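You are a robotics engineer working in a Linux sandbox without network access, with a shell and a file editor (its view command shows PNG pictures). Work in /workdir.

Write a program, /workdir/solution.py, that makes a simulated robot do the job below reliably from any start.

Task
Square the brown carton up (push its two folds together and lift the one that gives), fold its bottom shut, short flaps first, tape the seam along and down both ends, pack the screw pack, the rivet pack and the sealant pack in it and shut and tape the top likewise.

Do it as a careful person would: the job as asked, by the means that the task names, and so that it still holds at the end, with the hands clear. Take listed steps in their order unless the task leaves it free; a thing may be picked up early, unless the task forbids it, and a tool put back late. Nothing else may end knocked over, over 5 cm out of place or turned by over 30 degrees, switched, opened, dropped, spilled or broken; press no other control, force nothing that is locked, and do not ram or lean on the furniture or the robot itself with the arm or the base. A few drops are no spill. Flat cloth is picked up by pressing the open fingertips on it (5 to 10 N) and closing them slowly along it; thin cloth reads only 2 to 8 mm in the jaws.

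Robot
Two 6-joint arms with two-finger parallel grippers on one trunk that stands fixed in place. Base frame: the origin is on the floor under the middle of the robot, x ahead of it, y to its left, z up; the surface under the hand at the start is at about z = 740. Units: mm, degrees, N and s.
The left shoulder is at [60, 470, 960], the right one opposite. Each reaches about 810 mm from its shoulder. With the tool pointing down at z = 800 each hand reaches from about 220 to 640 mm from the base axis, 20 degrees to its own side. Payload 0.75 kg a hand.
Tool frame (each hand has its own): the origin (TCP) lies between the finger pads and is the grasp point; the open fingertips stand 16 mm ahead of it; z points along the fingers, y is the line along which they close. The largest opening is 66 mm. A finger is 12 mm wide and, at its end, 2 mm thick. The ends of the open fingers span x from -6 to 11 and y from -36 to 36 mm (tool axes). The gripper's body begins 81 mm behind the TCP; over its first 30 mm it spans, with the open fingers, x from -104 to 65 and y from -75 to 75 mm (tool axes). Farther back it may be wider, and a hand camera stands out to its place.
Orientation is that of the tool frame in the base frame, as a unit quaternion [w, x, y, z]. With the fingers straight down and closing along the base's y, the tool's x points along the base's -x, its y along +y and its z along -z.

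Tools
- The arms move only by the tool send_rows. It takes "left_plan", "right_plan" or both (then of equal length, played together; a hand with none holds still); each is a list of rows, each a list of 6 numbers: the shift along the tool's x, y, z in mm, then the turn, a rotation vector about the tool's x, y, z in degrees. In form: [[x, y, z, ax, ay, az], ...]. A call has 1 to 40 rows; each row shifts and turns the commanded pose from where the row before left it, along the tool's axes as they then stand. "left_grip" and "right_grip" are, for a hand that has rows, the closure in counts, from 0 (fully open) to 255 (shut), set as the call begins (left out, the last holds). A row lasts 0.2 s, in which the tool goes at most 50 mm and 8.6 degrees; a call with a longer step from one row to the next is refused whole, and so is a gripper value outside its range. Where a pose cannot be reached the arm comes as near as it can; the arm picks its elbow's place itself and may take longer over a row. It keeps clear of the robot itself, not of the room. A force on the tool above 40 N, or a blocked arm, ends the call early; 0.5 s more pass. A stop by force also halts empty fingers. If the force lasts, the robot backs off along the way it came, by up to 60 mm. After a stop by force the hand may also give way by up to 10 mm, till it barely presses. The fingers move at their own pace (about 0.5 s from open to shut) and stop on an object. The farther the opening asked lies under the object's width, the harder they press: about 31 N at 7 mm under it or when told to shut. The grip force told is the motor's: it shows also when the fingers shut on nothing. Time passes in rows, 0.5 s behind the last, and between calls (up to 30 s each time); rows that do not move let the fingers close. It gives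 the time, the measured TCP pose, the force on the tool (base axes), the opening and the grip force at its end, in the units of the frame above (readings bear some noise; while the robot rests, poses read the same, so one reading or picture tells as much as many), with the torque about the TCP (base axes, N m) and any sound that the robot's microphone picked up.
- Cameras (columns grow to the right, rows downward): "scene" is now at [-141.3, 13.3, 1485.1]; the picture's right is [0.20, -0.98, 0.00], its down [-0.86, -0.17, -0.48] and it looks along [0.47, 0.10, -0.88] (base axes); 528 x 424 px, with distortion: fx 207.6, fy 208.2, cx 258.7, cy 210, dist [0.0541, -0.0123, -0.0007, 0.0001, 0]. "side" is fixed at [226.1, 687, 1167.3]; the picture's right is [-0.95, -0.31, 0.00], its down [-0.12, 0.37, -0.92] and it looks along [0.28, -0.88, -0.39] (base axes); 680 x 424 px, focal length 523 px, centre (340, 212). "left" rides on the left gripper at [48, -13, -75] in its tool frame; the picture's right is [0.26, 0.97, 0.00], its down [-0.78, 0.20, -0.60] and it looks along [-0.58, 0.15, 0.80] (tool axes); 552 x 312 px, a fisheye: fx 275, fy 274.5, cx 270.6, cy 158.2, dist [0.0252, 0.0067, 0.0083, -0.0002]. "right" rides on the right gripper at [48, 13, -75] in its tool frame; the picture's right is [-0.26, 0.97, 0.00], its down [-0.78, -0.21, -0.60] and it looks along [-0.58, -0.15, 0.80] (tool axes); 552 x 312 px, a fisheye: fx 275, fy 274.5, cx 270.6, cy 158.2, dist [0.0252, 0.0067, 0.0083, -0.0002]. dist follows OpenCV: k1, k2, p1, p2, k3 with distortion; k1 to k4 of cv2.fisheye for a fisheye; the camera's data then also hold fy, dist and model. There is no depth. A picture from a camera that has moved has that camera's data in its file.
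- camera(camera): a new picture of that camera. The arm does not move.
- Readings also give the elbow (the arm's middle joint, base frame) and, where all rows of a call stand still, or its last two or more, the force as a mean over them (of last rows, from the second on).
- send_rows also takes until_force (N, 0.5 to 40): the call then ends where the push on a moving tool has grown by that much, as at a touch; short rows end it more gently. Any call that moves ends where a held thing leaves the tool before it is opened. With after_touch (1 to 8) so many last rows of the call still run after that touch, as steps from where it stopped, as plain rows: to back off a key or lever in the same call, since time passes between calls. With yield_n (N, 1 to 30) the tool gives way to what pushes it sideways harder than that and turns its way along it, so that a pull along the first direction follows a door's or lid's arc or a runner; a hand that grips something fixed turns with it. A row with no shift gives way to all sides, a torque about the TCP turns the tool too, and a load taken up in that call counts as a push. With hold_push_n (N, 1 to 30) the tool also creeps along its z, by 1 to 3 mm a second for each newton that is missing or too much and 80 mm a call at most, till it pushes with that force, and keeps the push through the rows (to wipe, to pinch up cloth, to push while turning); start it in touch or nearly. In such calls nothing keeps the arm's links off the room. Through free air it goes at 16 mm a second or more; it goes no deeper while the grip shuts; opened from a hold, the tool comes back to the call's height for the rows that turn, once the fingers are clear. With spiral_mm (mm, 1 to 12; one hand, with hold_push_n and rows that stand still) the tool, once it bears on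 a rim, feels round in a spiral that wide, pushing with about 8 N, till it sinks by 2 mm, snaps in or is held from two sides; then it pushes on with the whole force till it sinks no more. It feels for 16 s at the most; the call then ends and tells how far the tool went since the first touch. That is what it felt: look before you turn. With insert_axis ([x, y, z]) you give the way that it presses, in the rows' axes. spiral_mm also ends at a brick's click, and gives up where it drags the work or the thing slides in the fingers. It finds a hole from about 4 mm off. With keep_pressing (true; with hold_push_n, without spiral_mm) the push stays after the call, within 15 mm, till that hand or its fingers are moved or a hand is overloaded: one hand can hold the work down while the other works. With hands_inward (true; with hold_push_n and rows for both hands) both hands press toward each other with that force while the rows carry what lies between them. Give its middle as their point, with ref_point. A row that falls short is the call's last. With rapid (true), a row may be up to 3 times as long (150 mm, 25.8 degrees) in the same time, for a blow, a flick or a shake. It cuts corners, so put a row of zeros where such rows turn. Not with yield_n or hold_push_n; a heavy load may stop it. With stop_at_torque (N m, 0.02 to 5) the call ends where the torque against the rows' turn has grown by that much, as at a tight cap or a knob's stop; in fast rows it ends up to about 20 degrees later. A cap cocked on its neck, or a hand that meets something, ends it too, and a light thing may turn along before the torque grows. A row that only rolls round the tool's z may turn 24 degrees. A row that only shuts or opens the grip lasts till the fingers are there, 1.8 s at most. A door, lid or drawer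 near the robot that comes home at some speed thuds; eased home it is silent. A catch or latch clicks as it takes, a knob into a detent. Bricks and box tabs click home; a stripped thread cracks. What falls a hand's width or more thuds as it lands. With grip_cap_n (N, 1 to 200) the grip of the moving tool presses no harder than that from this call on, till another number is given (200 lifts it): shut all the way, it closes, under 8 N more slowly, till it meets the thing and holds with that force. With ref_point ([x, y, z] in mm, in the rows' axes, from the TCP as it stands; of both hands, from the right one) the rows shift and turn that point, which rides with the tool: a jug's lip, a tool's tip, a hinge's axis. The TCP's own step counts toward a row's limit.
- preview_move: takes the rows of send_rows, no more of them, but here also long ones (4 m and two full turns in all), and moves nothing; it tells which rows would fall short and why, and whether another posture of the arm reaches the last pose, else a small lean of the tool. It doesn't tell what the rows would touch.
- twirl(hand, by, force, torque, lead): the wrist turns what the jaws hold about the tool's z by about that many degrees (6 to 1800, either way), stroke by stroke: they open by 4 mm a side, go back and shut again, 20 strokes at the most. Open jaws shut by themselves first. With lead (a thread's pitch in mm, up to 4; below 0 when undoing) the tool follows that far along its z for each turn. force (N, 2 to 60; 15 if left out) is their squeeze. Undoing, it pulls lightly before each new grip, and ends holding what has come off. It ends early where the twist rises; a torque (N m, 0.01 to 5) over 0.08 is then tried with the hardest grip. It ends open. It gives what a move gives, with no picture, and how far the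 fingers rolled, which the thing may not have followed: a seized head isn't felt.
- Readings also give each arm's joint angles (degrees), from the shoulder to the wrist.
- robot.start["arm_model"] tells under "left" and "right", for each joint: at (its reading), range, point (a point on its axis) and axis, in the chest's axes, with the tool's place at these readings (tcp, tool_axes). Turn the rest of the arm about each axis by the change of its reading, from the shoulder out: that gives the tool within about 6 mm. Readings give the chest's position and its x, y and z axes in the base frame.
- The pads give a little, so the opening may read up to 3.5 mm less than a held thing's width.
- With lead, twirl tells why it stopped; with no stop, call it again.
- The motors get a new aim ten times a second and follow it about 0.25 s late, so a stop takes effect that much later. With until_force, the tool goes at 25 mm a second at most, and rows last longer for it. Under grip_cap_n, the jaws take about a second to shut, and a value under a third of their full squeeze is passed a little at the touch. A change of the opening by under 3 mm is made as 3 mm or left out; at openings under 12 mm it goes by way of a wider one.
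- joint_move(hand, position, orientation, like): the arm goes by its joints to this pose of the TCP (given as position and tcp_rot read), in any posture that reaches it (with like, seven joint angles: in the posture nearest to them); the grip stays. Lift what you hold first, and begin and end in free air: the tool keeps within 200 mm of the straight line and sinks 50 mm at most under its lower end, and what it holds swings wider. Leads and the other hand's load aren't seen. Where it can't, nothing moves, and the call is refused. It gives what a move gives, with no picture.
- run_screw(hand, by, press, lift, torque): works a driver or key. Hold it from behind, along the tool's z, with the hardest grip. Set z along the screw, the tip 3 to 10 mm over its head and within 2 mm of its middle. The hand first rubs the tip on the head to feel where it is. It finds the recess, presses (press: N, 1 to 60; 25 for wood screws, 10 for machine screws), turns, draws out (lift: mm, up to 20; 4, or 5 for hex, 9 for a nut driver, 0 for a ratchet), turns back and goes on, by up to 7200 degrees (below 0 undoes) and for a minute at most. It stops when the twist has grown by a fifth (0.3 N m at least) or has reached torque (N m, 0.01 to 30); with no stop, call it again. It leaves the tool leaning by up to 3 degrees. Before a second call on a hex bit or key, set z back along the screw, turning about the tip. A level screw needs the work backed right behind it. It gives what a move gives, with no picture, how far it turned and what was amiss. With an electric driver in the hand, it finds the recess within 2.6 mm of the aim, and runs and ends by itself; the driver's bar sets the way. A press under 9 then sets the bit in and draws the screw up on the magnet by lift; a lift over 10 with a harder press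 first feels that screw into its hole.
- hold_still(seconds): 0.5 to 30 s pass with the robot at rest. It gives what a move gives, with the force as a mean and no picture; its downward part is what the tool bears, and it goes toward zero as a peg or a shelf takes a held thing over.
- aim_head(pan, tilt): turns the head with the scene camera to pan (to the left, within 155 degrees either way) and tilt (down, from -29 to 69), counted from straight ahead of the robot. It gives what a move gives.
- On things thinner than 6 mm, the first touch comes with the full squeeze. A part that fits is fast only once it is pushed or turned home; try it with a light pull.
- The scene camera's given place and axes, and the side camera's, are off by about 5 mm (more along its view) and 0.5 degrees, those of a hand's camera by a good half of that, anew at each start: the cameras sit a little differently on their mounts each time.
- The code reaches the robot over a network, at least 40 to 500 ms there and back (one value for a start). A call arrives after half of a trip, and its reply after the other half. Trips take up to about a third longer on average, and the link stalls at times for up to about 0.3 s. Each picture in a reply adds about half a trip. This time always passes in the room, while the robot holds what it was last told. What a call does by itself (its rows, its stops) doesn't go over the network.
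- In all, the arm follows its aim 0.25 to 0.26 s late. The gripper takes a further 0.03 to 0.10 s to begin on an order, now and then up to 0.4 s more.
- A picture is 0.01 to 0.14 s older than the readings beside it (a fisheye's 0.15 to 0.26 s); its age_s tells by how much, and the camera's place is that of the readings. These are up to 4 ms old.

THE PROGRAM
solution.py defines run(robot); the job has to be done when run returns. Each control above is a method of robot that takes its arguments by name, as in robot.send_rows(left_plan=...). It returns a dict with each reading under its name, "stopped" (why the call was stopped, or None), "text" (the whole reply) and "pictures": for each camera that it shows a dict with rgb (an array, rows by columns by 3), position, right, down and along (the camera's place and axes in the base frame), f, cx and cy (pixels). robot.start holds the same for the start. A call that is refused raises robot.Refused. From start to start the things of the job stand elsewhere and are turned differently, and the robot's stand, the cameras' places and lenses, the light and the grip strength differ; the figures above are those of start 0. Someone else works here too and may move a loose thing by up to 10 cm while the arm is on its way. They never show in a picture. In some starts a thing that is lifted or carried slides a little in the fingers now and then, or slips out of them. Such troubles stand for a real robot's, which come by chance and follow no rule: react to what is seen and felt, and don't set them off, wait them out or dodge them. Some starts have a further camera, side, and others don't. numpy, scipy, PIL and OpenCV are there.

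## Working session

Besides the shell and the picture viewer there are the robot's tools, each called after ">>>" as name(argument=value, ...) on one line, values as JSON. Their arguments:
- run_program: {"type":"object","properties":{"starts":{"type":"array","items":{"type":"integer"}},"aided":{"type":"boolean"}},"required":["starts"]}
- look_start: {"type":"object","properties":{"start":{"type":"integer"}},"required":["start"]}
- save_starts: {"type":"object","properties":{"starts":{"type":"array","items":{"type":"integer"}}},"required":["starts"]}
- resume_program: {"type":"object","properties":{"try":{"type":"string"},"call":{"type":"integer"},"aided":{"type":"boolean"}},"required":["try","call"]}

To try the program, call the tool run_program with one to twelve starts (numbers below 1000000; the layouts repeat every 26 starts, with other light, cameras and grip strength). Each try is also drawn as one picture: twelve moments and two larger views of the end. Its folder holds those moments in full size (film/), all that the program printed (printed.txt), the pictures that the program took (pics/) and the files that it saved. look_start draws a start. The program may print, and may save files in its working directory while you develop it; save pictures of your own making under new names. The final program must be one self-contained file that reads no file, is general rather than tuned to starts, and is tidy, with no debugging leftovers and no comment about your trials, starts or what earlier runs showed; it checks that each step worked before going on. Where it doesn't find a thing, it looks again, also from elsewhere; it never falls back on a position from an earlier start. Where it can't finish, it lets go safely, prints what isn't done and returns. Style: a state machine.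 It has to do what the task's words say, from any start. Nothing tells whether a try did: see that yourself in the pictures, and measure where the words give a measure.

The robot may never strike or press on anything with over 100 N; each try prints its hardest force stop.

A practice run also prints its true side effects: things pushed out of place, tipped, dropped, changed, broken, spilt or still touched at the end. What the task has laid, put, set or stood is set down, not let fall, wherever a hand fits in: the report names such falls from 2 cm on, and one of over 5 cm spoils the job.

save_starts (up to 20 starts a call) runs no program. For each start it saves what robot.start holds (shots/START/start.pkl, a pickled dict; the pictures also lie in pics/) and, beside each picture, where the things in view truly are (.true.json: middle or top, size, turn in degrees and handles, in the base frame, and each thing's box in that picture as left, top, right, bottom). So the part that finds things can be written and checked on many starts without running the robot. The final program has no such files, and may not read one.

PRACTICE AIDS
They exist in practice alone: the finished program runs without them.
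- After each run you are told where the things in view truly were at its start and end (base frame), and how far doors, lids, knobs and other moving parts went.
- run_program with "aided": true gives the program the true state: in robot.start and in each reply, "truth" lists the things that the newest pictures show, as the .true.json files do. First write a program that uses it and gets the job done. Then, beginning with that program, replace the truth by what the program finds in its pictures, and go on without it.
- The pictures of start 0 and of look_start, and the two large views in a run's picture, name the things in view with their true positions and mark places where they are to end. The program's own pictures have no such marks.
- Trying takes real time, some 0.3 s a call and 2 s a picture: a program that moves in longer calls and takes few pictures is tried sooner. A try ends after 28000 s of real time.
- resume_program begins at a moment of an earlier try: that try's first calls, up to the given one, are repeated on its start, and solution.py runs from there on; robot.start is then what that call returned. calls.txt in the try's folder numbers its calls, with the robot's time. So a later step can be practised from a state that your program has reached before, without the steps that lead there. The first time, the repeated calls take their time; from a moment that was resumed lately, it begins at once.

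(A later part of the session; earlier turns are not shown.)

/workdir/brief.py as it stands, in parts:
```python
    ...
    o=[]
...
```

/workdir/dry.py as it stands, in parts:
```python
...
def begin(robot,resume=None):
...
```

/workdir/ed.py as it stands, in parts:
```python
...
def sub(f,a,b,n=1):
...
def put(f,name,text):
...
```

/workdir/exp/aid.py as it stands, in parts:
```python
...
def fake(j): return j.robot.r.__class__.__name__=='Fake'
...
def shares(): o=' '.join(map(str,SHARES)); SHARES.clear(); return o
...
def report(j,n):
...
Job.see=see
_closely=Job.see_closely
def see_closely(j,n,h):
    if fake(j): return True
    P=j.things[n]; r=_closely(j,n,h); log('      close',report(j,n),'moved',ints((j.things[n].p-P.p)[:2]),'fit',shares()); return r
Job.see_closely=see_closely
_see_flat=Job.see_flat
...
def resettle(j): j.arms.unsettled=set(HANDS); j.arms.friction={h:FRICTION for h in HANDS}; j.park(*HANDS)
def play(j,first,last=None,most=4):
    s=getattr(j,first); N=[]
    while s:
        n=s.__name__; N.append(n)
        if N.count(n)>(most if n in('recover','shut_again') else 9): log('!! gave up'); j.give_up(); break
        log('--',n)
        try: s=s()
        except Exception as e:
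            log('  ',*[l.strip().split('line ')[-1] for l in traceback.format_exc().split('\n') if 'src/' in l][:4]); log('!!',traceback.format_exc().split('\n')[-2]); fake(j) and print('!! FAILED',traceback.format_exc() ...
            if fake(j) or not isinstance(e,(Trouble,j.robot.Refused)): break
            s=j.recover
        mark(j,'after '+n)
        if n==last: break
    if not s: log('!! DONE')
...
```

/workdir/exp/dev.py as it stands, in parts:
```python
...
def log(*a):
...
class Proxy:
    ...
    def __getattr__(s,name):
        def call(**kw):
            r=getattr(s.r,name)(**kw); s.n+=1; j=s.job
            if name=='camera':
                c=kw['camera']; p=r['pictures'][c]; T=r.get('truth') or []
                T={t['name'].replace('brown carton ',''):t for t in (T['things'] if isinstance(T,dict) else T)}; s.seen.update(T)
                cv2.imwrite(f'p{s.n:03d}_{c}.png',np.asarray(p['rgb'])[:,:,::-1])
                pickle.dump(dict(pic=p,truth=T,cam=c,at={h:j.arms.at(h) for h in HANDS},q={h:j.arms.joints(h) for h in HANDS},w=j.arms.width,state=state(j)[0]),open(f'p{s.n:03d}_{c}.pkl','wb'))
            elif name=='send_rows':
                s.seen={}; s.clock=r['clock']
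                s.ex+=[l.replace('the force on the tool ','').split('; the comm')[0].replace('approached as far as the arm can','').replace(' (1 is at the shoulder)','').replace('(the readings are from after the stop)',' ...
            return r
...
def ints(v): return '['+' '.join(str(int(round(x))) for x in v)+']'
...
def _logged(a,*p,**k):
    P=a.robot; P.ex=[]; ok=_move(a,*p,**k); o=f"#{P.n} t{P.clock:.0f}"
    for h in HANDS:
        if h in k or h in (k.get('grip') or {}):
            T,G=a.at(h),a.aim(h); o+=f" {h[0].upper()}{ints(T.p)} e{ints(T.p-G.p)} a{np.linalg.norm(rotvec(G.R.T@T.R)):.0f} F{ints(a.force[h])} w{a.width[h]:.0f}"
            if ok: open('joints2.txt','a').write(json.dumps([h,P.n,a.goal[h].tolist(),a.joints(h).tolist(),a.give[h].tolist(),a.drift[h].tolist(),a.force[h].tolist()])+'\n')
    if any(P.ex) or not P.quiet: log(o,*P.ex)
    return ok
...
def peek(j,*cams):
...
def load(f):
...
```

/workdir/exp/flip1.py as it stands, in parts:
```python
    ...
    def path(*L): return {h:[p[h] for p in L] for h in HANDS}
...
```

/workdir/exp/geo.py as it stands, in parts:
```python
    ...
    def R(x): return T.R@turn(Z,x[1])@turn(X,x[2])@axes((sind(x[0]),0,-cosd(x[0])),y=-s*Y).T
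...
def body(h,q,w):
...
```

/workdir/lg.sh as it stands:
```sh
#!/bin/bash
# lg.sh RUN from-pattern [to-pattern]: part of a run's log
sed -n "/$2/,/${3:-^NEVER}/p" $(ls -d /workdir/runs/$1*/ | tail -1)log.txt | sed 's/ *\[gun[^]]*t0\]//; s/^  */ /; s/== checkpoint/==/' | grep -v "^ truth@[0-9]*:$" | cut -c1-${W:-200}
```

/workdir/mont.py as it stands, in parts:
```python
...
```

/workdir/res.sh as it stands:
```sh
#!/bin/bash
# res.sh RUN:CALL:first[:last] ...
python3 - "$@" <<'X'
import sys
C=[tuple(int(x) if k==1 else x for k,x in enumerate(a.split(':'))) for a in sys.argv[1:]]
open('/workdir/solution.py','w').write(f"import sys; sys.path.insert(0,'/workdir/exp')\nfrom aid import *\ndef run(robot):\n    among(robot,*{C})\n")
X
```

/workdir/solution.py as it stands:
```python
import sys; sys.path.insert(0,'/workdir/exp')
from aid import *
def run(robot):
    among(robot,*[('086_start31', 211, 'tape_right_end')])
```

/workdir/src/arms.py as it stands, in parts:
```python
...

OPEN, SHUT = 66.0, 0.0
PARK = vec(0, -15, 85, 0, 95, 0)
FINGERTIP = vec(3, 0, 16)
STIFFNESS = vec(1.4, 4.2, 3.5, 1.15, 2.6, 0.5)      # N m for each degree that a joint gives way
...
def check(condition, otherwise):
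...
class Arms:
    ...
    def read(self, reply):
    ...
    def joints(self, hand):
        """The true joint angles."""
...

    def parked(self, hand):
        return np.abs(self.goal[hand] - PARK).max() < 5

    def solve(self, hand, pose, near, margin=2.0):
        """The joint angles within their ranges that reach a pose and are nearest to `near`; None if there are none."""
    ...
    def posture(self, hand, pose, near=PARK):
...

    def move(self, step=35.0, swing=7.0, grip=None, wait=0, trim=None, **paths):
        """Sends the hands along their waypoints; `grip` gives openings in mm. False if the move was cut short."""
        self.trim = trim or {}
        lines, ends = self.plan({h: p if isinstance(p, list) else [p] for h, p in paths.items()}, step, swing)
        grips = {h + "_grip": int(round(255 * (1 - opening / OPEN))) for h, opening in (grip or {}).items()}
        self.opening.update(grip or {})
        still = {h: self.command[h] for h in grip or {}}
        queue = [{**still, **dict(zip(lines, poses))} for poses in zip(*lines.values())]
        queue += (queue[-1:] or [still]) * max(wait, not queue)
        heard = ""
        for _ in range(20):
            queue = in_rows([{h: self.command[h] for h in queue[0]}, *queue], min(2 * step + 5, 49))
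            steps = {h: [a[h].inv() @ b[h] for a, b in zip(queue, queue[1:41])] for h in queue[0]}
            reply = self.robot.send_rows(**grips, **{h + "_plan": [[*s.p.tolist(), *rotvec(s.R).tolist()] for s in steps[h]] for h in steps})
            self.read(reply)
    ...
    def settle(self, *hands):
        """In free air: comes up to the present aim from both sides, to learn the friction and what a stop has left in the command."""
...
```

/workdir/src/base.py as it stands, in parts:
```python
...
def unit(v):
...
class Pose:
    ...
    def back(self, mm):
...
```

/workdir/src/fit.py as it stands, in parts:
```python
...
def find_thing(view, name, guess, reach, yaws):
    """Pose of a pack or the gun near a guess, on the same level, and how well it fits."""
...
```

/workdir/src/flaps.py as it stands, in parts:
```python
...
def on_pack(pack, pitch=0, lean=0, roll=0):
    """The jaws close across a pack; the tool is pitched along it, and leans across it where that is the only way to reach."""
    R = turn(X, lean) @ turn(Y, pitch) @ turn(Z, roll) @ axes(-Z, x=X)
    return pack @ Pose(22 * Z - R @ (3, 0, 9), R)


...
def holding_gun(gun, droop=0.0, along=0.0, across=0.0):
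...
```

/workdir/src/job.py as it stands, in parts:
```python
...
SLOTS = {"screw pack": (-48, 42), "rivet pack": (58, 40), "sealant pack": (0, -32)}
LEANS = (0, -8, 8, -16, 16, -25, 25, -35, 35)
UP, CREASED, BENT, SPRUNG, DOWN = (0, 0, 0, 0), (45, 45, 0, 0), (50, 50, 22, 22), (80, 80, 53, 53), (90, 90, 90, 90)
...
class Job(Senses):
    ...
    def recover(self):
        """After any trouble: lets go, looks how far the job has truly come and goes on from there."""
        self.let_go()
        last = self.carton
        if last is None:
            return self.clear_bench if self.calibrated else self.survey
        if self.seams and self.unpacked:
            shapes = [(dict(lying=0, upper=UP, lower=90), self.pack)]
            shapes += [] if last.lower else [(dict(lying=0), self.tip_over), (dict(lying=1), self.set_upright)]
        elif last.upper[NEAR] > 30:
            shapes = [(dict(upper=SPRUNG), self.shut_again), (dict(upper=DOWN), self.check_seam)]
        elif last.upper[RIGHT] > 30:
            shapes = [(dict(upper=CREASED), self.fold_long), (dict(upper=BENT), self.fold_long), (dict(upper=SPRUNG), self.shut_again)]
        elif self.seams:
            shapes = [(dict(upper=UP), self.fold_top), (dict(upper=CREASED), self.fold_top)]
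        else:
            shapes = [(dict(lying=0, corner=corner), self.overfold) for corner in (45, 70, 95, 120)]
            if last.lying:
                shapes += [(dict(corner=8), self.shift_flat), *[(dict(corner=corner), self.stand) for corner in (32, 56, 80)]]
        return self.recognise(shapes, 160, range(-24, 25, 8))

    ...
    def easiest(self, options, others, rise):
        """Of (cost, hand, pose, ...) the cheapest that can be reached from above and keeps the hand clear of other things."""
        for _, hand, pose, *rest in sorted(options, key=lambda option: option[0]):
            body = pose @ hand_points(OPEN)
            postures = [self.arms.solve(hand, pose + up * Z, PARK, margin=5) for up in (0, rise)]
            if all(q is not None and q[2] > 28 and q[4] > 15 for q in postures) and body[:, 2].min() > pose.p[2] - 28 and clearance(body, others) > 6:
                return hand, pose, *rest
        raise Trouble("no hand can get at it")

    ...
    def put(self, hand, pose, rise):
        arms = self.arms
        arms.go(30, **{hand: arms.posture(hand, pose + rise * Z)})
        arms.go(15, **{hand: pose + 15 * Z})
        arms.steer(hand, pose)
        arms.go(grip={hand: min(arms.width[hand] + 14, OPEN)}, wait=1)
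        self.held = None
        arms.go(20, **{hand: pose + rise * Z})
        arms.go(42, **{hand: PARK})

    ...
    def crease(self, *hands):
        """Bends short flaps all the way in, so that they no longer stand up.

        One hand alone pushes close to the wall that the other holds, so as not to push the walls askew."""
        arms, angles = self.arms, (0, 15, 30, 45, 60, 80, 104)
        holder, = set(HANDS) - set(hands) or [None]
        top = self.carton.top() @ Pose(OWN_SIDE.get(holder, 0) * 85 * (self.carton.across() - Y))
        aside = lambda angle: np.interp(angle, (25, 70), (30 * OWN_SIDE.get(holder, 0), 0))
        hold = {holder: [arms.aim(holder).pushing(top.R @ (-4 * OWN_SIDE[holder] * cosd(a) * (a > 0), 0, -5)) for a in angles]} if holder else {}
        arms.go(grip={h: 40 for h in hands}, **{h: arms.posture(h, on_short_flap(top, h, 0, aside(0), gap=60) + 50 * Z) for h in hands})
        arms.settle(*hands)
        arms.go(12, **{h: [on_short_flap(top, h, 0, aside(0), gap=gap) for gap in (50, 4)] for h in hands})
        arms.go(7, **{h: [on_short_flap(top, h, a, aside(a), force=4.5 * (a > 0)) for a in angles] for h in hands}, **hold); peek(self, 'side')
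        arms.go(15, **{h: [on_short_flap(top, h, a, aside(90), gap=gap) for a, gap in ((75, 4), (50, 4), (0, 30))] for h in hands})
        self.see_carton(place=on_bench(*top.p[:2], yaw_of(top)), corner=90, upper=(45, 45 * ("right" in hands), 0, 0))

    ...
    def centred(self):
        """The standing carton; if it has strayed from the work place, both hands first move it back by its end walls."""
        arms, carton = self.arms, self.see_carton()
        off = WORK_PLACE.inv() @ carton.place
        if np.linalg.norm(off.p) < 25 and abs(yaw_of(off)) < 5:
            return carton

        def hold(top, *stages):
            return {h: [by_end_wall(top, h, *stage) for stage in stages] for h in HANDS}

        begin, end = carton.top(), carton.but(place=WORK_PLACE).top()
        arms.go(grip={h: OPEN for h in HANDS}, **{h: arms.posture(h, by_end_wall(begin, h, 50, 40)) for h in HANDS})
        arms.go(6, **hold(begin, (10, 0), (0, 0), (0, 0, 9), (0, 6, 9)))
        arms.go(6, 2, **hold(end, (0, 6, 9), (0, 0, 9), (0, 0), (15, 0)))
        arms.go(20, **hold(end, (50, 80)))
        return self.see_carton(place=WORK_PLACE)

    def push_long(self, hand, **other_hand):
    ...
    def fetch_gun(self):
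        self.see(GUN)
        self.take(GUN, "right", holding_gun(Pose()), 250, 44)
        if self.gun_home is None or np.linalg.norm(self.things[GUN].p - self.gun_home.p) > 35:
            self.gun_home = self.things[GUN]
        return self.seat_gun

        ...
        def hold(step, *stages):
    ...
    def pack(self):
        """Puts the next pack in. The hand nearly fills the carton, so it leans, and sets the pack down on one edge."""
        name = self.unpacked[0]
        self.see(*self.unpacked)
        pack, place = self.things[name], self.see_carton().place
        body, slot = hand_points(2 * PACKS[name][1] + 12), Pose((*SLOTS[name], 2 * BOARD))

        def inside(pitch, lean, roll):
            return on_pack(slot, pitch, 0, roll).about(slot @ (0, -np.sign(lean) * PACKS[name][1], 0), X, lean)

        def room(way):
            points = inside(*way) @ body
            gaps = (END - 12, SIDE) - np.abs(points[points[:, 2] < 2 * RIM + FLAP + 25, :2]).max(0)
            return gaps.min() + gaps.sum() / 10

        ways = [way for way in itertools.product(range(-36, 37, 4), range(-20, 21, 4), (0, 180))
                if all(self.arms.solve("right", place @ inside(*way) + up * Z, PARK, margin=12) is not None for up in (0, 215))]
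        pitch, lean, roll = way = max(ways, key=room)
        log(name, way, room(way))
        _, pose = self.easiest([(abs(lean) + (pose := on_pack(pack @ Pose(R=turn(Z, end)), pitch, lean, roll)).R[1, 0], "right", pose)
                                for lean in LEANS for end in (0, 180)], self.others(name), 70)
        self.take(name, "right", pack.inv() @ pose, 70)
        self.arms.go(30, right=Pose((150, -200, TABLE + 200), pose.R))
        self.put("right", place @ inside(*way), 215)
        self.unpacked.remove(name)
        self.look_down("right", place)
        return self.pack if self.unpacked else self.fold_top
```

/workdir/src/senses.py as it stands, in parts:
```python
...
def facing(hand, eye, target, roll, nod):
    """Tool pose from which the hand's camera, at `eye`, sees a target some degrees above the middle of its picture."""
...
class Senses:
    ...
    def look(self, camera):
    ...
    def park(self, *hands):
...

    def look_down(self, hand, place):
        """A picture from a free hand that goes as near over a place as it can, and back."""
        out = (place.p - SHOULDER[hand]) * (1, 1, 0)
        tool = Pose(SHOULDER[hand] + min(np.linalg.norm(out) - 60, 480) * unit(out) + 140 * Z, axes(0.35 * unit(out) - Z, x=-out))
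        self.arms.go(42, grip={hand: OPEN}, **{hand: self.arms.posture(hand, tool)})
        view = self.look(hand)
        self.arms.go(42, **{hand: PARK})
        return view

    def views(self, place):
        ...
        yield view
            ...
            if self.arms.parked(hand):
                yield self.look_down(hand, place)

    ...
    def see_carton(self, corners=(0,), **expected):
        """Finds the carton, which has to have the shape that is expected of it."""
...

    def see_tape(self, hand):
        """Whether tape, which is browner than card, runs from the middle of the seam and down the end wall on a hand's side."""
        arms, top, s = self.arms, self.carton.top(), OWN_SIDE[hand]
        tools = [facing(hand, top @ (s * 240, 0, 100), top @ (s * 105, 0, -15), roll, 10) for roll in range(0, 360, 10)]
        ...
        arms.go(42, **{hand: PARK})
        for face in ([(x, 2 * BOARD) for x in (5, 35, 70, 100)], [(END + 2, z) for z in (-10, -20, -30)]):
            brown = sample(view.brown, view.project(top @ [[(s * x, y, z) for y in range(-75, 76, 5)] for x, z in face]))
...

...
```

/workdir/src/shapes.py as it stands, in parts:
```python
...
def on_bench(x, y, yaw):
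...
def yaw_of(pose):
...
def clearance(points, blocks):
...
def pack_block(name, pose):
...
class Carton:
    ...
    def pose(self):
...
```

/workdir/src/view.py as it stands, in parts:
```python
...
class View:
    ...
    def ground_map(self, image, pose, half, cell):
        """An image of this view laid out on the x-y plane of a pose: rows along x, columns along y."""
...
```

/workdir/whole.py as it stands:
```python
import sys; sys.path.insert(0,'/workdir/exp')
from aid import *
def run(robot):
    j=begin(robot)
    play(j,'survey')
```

```bash
cd /workdir && python3 - <<'E'
from ed import *
sub('job','LEANS = (0, -8, 8, -16, 16, -25, 25, -35, 35)','LEANS = (0, -7, 7, -14, 14, -21, 21, -28, 28)')
sub('job','pose.p[2] - 28 and','pose.p[2] - 33 and')
sub('flaps','Pose(22 * Z - R @ (3, 0, 9), R)','Pose(max(22, 17 + abs(lean) / 3) * Z - R @ (3, 0, 9), R)')
E
cat > exp/packreach.py <<'E'
import sys,os; sys.path.insert(0,'/workdir/exp'); os.chdir('/tmp/dry')
from aid import *
class Fake:
    Refused=KeyError; start=pickle.load(open('/workdir/shots/75/start.pkl','rb'))
j=begin(Fake()); rng=np.random.default_rng(0)
def tr(n):
    T={}
    for f in glob.glob(f'/workdir/shots/{n}/pics/*.true.json'):
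        t=json.load(open(f)); T.update({x['name']:x for x in (t['things'] if isinstance(t,dict) else t)})
    return T
def best(P,others):
    try: h,_,p,l=j.easiest([(abs(p)+4*abs(l)+5*(pose:=on_pack(P,p,l,r)).R[0,0],h,pose,p,l) for h,p,l,r in itertools.product(HANDS,range(-54,55,9),LEANS,(0,180))],others,150); return f'{h[0]}{p}/{l}'
    except Trouble: return 'NONE'+ints([*P.p[:2],yaw_of(P)])
if __name__=='__main__':
  for n in range(26):
    T=tr(n); P={k:on_bench(*T[k]['centre'][:2],T[k]['yaw']+90) for k in PACKS if k in T}; o=[]
    for k in sorted(P,key=lambda k:P[k].p[0]):
        p=P.pop(k); o.append(best(p,[pack_block(m,q) for m,q in P.items()]))
    print(n,*o,end=' | ')
E
python3 exp/packreach.py
```

```text
0 l0/0 l0/0 l-18/0 | 1 l0/0 l0/0 l0/-21 | 2 l0/0 l-18/0 l0/0 | 3 l0/0 l0/0 l0/7 | 4 l0/0 l0/0 l0/0 | 5 l0/0 l0/0 l-9/0 | 6 r0/0 l0/0 r36/7 | 7 l0/0 l0/0 l-45/0 | 8 l0/0 l0/0 l9/0 | 9 l0/0 l0/0 r-18/0 | 10 l0/0 l0/0 l27/-7 | 11 l0/0 l0/0 l-9/-7 | 12 l0/-7 l0/0 l0/0 | 13 l0/0 l0/0 r0/0 | 14 l0/0 r0/0 l27/0 | 15 l0/0 l0/0 l0/0 | 16 l0/0 l0/0 r-27/0 | 17 r0/0 l0/0 r27/0 | 18 l0/0 l0/0 l-36/0 | 19 r0/0 l0/0 r18/0 | 20 l0/0 l0/0 l18/0 | 21 l0/0 l0/0 l18/0 | 22 l0/0 l0/0 l0/0 | 23 l0/0 l0/0 l27/0 | 24 l0/0 l0/0 l-27/0 | 25 l0/0 l0/0 r-27/0 | 
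```

```bash
cd /workdir && python3 - <<'E'
from ed import *
sub('job','''            if all(q is not None and q[2] > 28 and q[4] > 15 for q in postures) and body[:, 2].min() > pose.p[2] - 33 and clearance(body, others) > 6:
''','''            clear = body[:, 2].min() > (TABLE if pose.p[2] > TABLE else BENCH) + 3 and clearance(body, others) > 6
            if clear and all(q is not None and q[2] > 28 and q[4] > 15 for q in postures):
''')
put('senses','look_down','''
    def look_from(self, hand, eye, target):
        """A picture from a parked hand, which takes its camera as near to `eye` as it can and goes back."""
        for short, nod in itertools.product(range(0, 700, 30), (12, 0)):
            tools = [facing(hand, eye + short * unit((SHOULDER[hand] - eye) * (1, 1, 0)), target, roll, nod) for roll in range(0, 360, 10)]
            options = [q for tool in tools if (q := self.arms.solve(hand, tool, PARK, margin=8)) is not None and q[4] > 15]
            if options:
                self.arms.go(42, grip={hand: OPEN}, **{hand: min(options, key=lambda q: np.abs(q - PARK).sum())})
                view = self.look(hand)
                self.park(hand)
                return view
        return self.look(hand)
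''')
sub('senses','yield self.look_down(hand, place)','yield self.look_from(hand, vec(*place.p[:2], 1090), place.p)')
s=open('src/senses.py').read()
a=s.index('        arms, top, s = self.arms, self.carton.top(), OWN_SIDE[hand]'); b=s.index('        for face in ([(x, 2')
s=s[:a]+'''        top, s = self.carton.top(), OWN_SIDE[hand]
        view, gains = self.look_from(hand, top @ (s * 240, 0, 100), top @ (s * 105, 0, -15)), []
'''+s[b:]
open('src/senses.py','w').write(s)
sub('job','''        pack, place = self.things[name], self.see_carton().place''','''        pack, place = self.things[name], self.centred().place''')
sub('job','''        self.put("right", place @ inside(*way), 215)''','''        self.put("right", self.see_carton().place @ inside(*way), 215)''')
sub('job','self.look_down("right", place)','self.look_from("right", place.p + 340 * Z, place.p)')
sub('job','''        arms.go(20, **hold(end, (50, 80)))
''','''        arms.go(20, **hold(end, (50, 80)))
        self.park(*HANDS)
''')
E
./dry.py | tail -3; grep -h "close  sea" runs/086*/log.txt | sed 's/.*err//; s/fit.*//' | paste - - | head -14; grep -ho " sea \[[^]]*\] err \[[^]]*\]  *fit" runs/086*/log.txt | sed 's/.*err//; s/fit//' | sort | uniq | tr -d '\n'
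```

```text
t136 !! left table 11 lowest 772
dry ok, time 445
 [-1 4 -1] moved [-2 4] 	 [0 4 -1] moved [1 0] 
 [3 0 1] moved [4 1] 	 [14 14 1] moved [11 14] 
 [0 -1 0] moved [-1 -2] 	 [-24 -1 0] moved [-24 0] 
 [0 0 0] moved [4 1] 	 [0 0 0] moved [0 0] 
 [7 1 1] moved [6 -3] 	 [6 0 1] moved [0 -1] 
 [6 -2 1] moved [6 -2] 	 [25 -2 1] moved [19 0] 
 [10 6 1] moved [3 1] 	 [11 9 1] moved [1 2] 
 [4 -1 0] moved [1 1] 	 [5 -2 0] moved [0 -1] 
 [8 -1 0] moved [4 1] 	 [8 -1 0] moved [0 0] 
 [-1 -1 0]  [-1 0 1]  [-2 1 0]  [-3 0 0]  [-4 0 0]  [0 -1 0]  [0 -1 1]  [0 0 1]  [0 4 1]  [1 -1 0]  [1 1 0]  [1 4 1]  [10 -1 -1]  [4 -2 1]  [8 5 1] 
```

```bash
cd /workdir && W=150 ./lg.sh 086_start35 '^#325' '^!!' | head -12;  W=150 ./lg.sh 086_start35 '^#352' '^#359'
```

```text
#325 t668 R[67 90 937] e[-4 0 3] a1 F[-3 -11 -1] w66
#326 t669 R[73 89 936] e[2 -1 2] a0 F[-2 -12 -2] w66
#327 t670 R[68 88 932] e[-3 -2 -2] a0 F[1 14 2] w66
#328 t672 R[107 88 935] e[1 -2 0] a1 F[-2 -12 -2] w66
 close  sea [72 91 833 -1] err [4 -1 0] moved [1 1] fit 0.79
#331 t674 R[73 93 909] e[1 3 0] a0 F[2 13 1] w66
 close  sea [73 90 833 -1] err [5 -2 0] moved [0 -1] fit 0.75
#334 t677 R[72 91 895] e[1 0 -1] a1 F[2 13 0] w66
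#335 t678 R[72 92 876] e[0 1 9] a1 F[0 2 2] w66
 453, in pack 107, in take 17, in check
!! dev.Trouble: the fingers have not got round the sealant pack
#352 t705 R[77 95 907] e[0 4 -2] a1 F[0 10 0] w66
 close  sea [76 91 833 -1] err [8 -1 0] moved [0 0] fit 0.81
#355 t708 R[78 90 890] e[1 -1 -6] a1 F[0 13 0] w66
#356 t709 R[77 92 874] e[0 1 8] a1 F[0 6 2] w66
#357 t711 R[77 92 872] e[0 1 6] a1 F[0 9 3] w35 heard: crack
#358 t712 R[77 90 936] e[0 -1 2] a1 F[-1 -8 -3] w35
#359 t715 R[151 -200 1037] e[1 0 4] a1 F[1 5 2] w35
```

```bash
cd /workdir; python3 - <<'E'
from ed import *
sub('arms','def move(self, step=35.0, swing=7.0, grip=None, wait=0, trim=None, **paths):','def move(self, step=35.0, swing=7.0, grip=None, squeeze=HARDEST, wait=0, trim=None, **paths):')
sub('arms','''        self.opening.update(grip or {})
''','''        grips.update(dict(grip_cap_n=squeeze) if grip else {})
        self.opening.update(grip or {})
''')
sub('arms','OPEN, SHUT = 66.0, 0.0\n','OPEN, SHUT = 66.0, 0.0\nGENTLY, HARDEST = 18, 200                           # caps on the grip\'s force\n')
put('arms','steer','''
    def steer(self, hand, pose, times=1):
        """Takes a hand to a pose close by; by what it has fallen short so far is added to the command."""
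        for _ in range(times):
            trim = np.clip(self.trim.get(hand, 0) + self.goal[hand] - self.joints(hand), -MOST_TRIM, MOST_TRIM)
            self.go(12, 5, trim={hand: trim}, **{hand: pose})
            if self.miss(hand) < 3:
                break
''')
sub('arms','''    def parked(self, hand):''','''    def miss(self, hand):
        return np.linalg.norm(self.at(hand).p - self.aim(hand).p)

    def parked(self, hand):''')
put('senses','see_closely','''
    def see_closely(self, name, hand, tolerance):
        """The pose of a thing that has to lie still under the hand that is about to take it."""
        pose, share = find_thing(self.look(hand), name, self.things[name], 40, range(-12, 13, 6))
        check(share > 0.45 and np.linalg.norm(pose.p - self.things[name].p) < tolerance, f"the {name} is no longer where it was")
        return pose
''')
put('job','take','''
    def take(self, name, hand, grasp, rise):
        """Picks a thing up, the tool posed as `grasp` in its frame."""
        arms, pose = self.arms, self.things[name] @ grasp
        opening, squeeze = (44, HARDEST) if name == GUN else (OPEN, GENTLY)
        arms.go(42, grip={hand: OPEN}, **{hand: arms.posture(hand, pose + rise * Z)})
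        arms.settle(hand)
        arms.go(20, **{hand: pose + 70 * Z + 35 * unit(pose.R[:, 0] * (1, 1, 0))})
        self.things[name] = self.see_closely(name, hand, 25)
        pose = self.things[name] @ grasp
        arms.go(15, grip={hand: opening}, **{hand: pose + 45 * Z})
        self.see_closely(name, hand, 35)
        arms.steer(hand, pose + 32 * Z)
        arms.steer(hand, pose + Z, times=2)
        check(arms.miss(hand) < 10, f"the fingers have not got round the {name}")
        arms.go(grip={hand: SHUT}, squeeze=squeeze, wait=6)
        self.held = name, hand, pose, rise
        arms.go(20, **{hand: pose + rise * Z})
        check(arms.width[hand] > 10, f"the {name} has not come along")
''')
sub('job','''        arms.steer(hand, pose)
''','''        check(arms.miss(hand) < 14, "something is in the way")
        arms.steer(hand, pose + 2 * Z)
''')
s=open('exp/aid.py').read()
a=s.index('def see_closely'); b=s.index('Job.see_closely=')
s=s[:a]+'''def see_closely(j,n,h,tol):
    if fake(j): return j.things[n]
    P=j.things[n]
    try: r=j.things[n]=_closely(j,n,h,tol)
    finally: log('      close',report(j,n),'moved',ints((j.things[n].p-P.p)[:2]),'fit',shares()); j.things[n]=P
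    return r
'''+s[b:]
open('exp/aid.py','w').write(s)
sub('exp/dev.py','''w{a.width[h]:.0f}"''','''w{a.width[h]:.0f}"+(f" g{P.last.get(h+'_grasp_force',0):.0f}" if a.opening[h]==0 and a.width[h]>10 else '')''')
sub('exp/dev.py',"s.seen={}; s.clock=r['clock']","s.seen={}; s.clock=r['clock']; s.last=r")
sub('exp/aid.py',"def play(j,first,last=None,most=4):","def play(j,first,last=None,most=2):")
sub('job',"; peek(self, 'side')\n            twist","\n            twist")
E
./dry.py | tail -3; ./res.sh 086_start27:85:clear_bench:clear_bench; ./dry.py; cp whole.py solution.py
```

```text
TypeError: Job.take() takes 5 positional arguments but 6 were given

dry ok, time 318
dry ok, time 26
```

```bash
cd /workdir && python3 - <<'E'
from ed import *
sub('job','holding_gun(Pose()), 250, 44)','holding_gun(Pose()), 220)')
E
./res.sh 086_start31:190:fetch_gun; ./dry.py | tail -3; ./res.sh 086_start27:85:clear_bench:clear_bench 086_start35:270:recover:fold_top
```

```text
t165 !! left table 11 lowest 772
dry ok, time 476
```

>>> resume_program(try="086_start35", call=270, aided=true)

```text
start 35: the program ran to its end; ended at 732 s after 94 calls; force stops 0; side effects: none; picture: runs/089_start35/film.png
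truly, at the start (base frame, mm): brown carton middle [413.0, -271.0, 742.0], turned -85.0 degrees; screw pack middle [304.0, -30.0, 760.0], turned 162.0 degrees; brown carton inside top [369.0, -275.0, 828.0], turned -85.0 degrees; rivet pack middle [426.0, 76.0, 758.0], turned -80.0 degrees; sealant pack middle [516.0, -46.0, 757.0], turned -14.0 degrees; brown carton back wall middle [427.0, -441.0, 752.0], turned to 178.0 degrees (shut 90.0, open 0.0); brown carton back bottom flap middle [334.0, -448.0, 752.0], turned to 0.0 degrees (shut 90.0, open 0.0); brown carton front bottom flap middle [320.0, -279.0, 742.0], turned to 0.0 degrees (shut 90.0, open 0.0); brown carton left wall middle [410.0, -236.0, 749.0], turned to 2.0 degrees (shut 90.0, open 0.0); brown carton left bottom flap middle [321.0, -244.0, 749.0], turned to 0.0 degrees (shut 90.0, open 0.0); brown carton right wall middle [430.0, -476.0, 745.0], turned to 2.0 degrees (shut 90.0, open 0.0); brown carton right bottom flap middle [340.0, -483.0, 745.0], turned to -0.0 degrees (shut 90.0, open 0.0); brown carton back top flap middle [521.0, -433.0, 752.0], turned to 0.0 degrees (shut 90.0, open 0.0); brown carton front top flap middle [507.0, -264.0, 742.0], turned to 0.0 degrees (shut 90.0, open 0.0); brown carton left top flap middle [500.0, -229.0, 749.0], turned to 0.0 degrees (shut 90.0, open 0.0); brown carton right top flap middle [520.0, -468.0, 745.0], turned to -0.0 degrees (shut 90.0, open 0.0)
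truly, at the end (base frame, mm): brown carton middle [485.0, -136.0, 792.0], turned -74.0 degrees; screw pack middle [424.0, -102.0, 767.0], turned -163.0 degrees; brown carton inside top [401.0, -159.0, 748.0], turned -74.0 degrees; rivet pack middle [448.0, -208.0, 765.0], turned 15.0 degrees; sealant pack middle [367.0, -166.0, 764.0], turned -163.0 degrees; brown carton left top flap middle [379.0, -77.0, 863.0], turned to 56.5 degrees (shut 90.0, open 0.0); brown carton right top flap middle [425.0, -244.0, 864.0], turned to 54.3 degrees (shut 90.0, open 0.0); brown carton left wall middle [369.0, -43.0, 792.0], turned to 89.4 degrees (shut 90.0, open 0.0); brown carton right wall middle [434.0, -277.0, 792.0], turned to 89.4 degrees (shut 90.0, open 0.0); brown carton front top flap middle [485.0, -136.0, 886.0], turned to 0.7 degrees (shut 90.0, open 0.0); brown carton back top flap middle [319.0, -184.0, 886.0], turned to 0.5 degrees (shut 90.0, open 0.0); brown carton left bottom flap middle [381.0, -84.0, 746.0], turned to 89.9 degrees (shut 90.0, open 0.0); brown carton right bottom flap middle [422.0, -236.0, 746.0], turned to 89.9 degrees (shut 90.0, open 0.0); brown carton back wall middle [318.0, -184.0, 792.0], turned to 90.6 degrees (shut 90.0, open 0.0); brown carton front bottom flap middle [443.0, -147.0, 742.0], turned to 90.1 degrees (shut 90.0, open 0.0); brown carton back bottom flap middle [360.0, -173.0, 742.0], turned to 90.1 degrees (shut 90.0, open 0.0)
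truly, parts that move: brown carton back wall turns from 90 (shut) to 0 (open) degrees: 178 at the start, 87.9 to 178 on the way, 90.6 at the end; brown carton back bottom flap turns from 90 (shut) to 0 (open) degrees: 0 at the start, -8.8 to 90.3 on the way, 90.1 at the end; brown carton front bottom flap turns from 90 (shut) to 0 (open) degrees: 0 at the start, -0.9 to 90.3 on the way, 90.1 at the end; brown carton left wall turns from 90 (shut) to 0 (open) degrees: 2 at the start, 2 to 92.1 on the way, 89.4 at the end; brown carton left bottom flap turns from 90 (shut) to 0 (open) degrees: 0 at the start, 0 to 99.8 on the way, 89.9 at the end; brown carton right wall turns from 90 (shut) to 0 (open) degrees: 2 at the start, 2 to 92.1 on the way, 89.4 at the end; brown carton right bottom flap turns from 90 (shut) to 0 (open) degrees: -0 at the start, -0 to 109.1 on the way, 89.9 at the end; brown carton back top flap turns from 90 (shut) to 0 (open) degrees: 0 at the start, -1 to 1.1 on the way, 0.5 at the end
```

```bash
cd /workdir && ./brief.py 89; grep " g[0-9]\|close" runs/089*/log.txt | cut -c1-90; ls runs/089*/*right.png | xargs -n1 basename | tr '\n' ' '
```

```text
089_start35 rec:277 pac:303 pac:329 pac:356 foltop:364
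      close  scr [80 -91 833 0] err [9 -1 1] moved [3 -1] fit 0.92
      close  scr [81 -92 833 0] err [10 -2 1] moved [0 -1] fit 1.0
#289 t597 R[74 -91 864] e[-1 0 -1] a1 F[-1 1 3] w51 g16
#290 t599 R[75 -91 929] e[0 0 -5] a1 F[0 1 -6] w51 g16
#291 t601 R[152 -200 1032] e[2 0 -1] a1 F[1 5 -1] w51 g15
#293 t609 R[420 -110 996] e[1 -2 -4] a0 F[-6 -5 -5] w51 g16
#294 t612 R[420 -110 798] e[2 -2 -1] a1 F[1 1 0] w51 g15
#295 t613 R[419 -110 785] e[1 -2 -1] a0 F[-1 -2 2] w51 g16
      close  riv [88 -1 833 0] err [8 0 1] moved [2 0] fit 0.99
      close  riv [87 -2 833 0] err [7 -1 1] moved [-1 0] fit 1.0
#315 t645 R[94 -2 865] e[1 -1 1] a0 F[0 1 5] w46 g16
#316 t646 R[94 -2 929] e[1 -1 -4] a1 F[-1 0 -4] w46 g16
#317 t648 R[150 -199 1032] e[0 1 -1] a1 F[2 4 1] w46 g15
#319 t653 R[445 -200 997] e[0 0 -2] a0 F[-5 -5 -2] w46 g15
#320 t656 R[446 -200 798] e[1 0 0] a1 F[1 1 1] w46 g16
#321 t657 R[445 -203 784] e[0 -3 -1] a1 F[-2 -2 4] w46 g15
      close  sea [79 91 833 -1] err [11 -1 0] moved [7 1] fit 0.68
      close  sea [76 92 833 -1] err [8 0 0] moved [-2 0] fit 0.59
#342 t690 R[82 91 862] e[2 -1 -3] a1 F[0 3 3] w36 g16
#343 t692 R[82 91 929] e[3 0 -5] a1 F[1 -2 -3] w36 g16
#344 t695 R[148 -201 1034] e[-2 -1 1] a0 F[1 5 1] w36 g16
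#346 t698 R[383 -167 998] e[2 -1 0] a1 F[-7 -7 -4] w36 g16
#347 t701 R[382 -165 799] e[1 1 1] a1 F[1 2 1] w36 g15
#348 t702 R[382 -168 788] e[1 -2 3] a1 F[-2 -2 8] w36 g16
p283_right.png p286_right.png p301_right.png p309_right.png p312_right.png p327_right.png p335_right.png p338_right.png p354_right.png 
```

```bash
cd /workdir && R=runs/089_start35; ./mont.py v/a.png 2 0.9 $R/p335_right.png $R/p338_right.png $R/p301_right.png $R/p354_right.png
```

```text
(562, 994, 3)
```

View /workdir/v/a.png

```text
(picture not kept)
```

```bash
cd /workdir && python3 - <<'E'
from ed import *
sub('senses','''    def see_tape(self''','''    def see_contents(self):
        """The packs that lie in the open carton."""
        place = self.see_carton().place
        view = self.look_from("right", place.p + 340 * Z, place.p)
        inside = lambda image: view.ground_map(image.astype(np.float32) * (1 - view.hidden), place + 38 * Z, (116, 80), 2)
        white = (np.abs(view.brown) < 0.25) & (view.light > 1.4 * np.median(inside(view.light)))
        colours = {"screw pack": view.brown < -0.15, "rivet pack": view.yellow - 1.5 * view.red > 0.35, "sealant pack": white}
        log("      contents", *[int(4 * inside(c).sum()) for c in colours.values()])
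        return [name for name, colour in colours.items() if inside(colour).sum() > 0.25 * PACKS[name][0] * PACKS[name][1]]

    def see_tape(self''')
sub('job','''        self.unpacked.remove(name)
        self.look_from("right", place.p + 340 * Z, place.p)
        return self.pack if self.unpacked else self.fold_top''','''        return self.check_contents

    def check_contents(self):
        inside = self.see_contents()
        self.unpacked = [name for name in PACKS if name not in inside]
        return self.pack if self.unpacked else self.fold_top''')
sub('job','shapes = [(dict(lying=0, upper=UP, lower=90), self.pack)]','shapes = [(dict(lying=0, upper=UP, lower=90), self.check_contents)]')
open('exp/aid.py','a').write('''_contents=Job.see_contents
def see_contents(j):
    r=_contents(j); return [n for n in PACKS if n not in j.unpacked[1:]] if fake(j) else r
Job.see_contents=see_contents
''')
E
cat > /tmp/x.py <<'E'
import sys,os; sys.path.insert(0,'/workdir/exp'); os.chdir('/tmp/dry')
import aid; from aid import *
dev.log=print
for n in (301,327,354):
    v,d=load(f'/workdir/runs/089_start35/p{n}_right.pkl')
    class J: see_carton=lambda s:d['state']['carton']; look_from=lambda s,*a:v
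    print(aid._contents(J()))
E
python3 /tmp/x.py; ./res.sh 086_start31:190:fetch_gun; ./dry.py | tail -1; cp whole.py solution.py
```

```text
      contents 4723 0 1037
['screw pack']
      contents 4730 3546 1188
['screw pack', 'rivet pack']
      contents 4697 3553 6406
['screw pack', 'rivet pack', 'sealant pack']
dry ok, time 476
```

```bash
cd /workdir && sed -i 's/inside(colour).sum() > 0.25 \* PACKS/inside(colour).sum() > 0.48 * PACKS/' src/senses.py && cat solution.py
```

```text
import sys; sys.path.insert(0,'/workdir/exp')
from aid import *
def run(robot):
    j=begin(robot)
    play(j,'survey')
```

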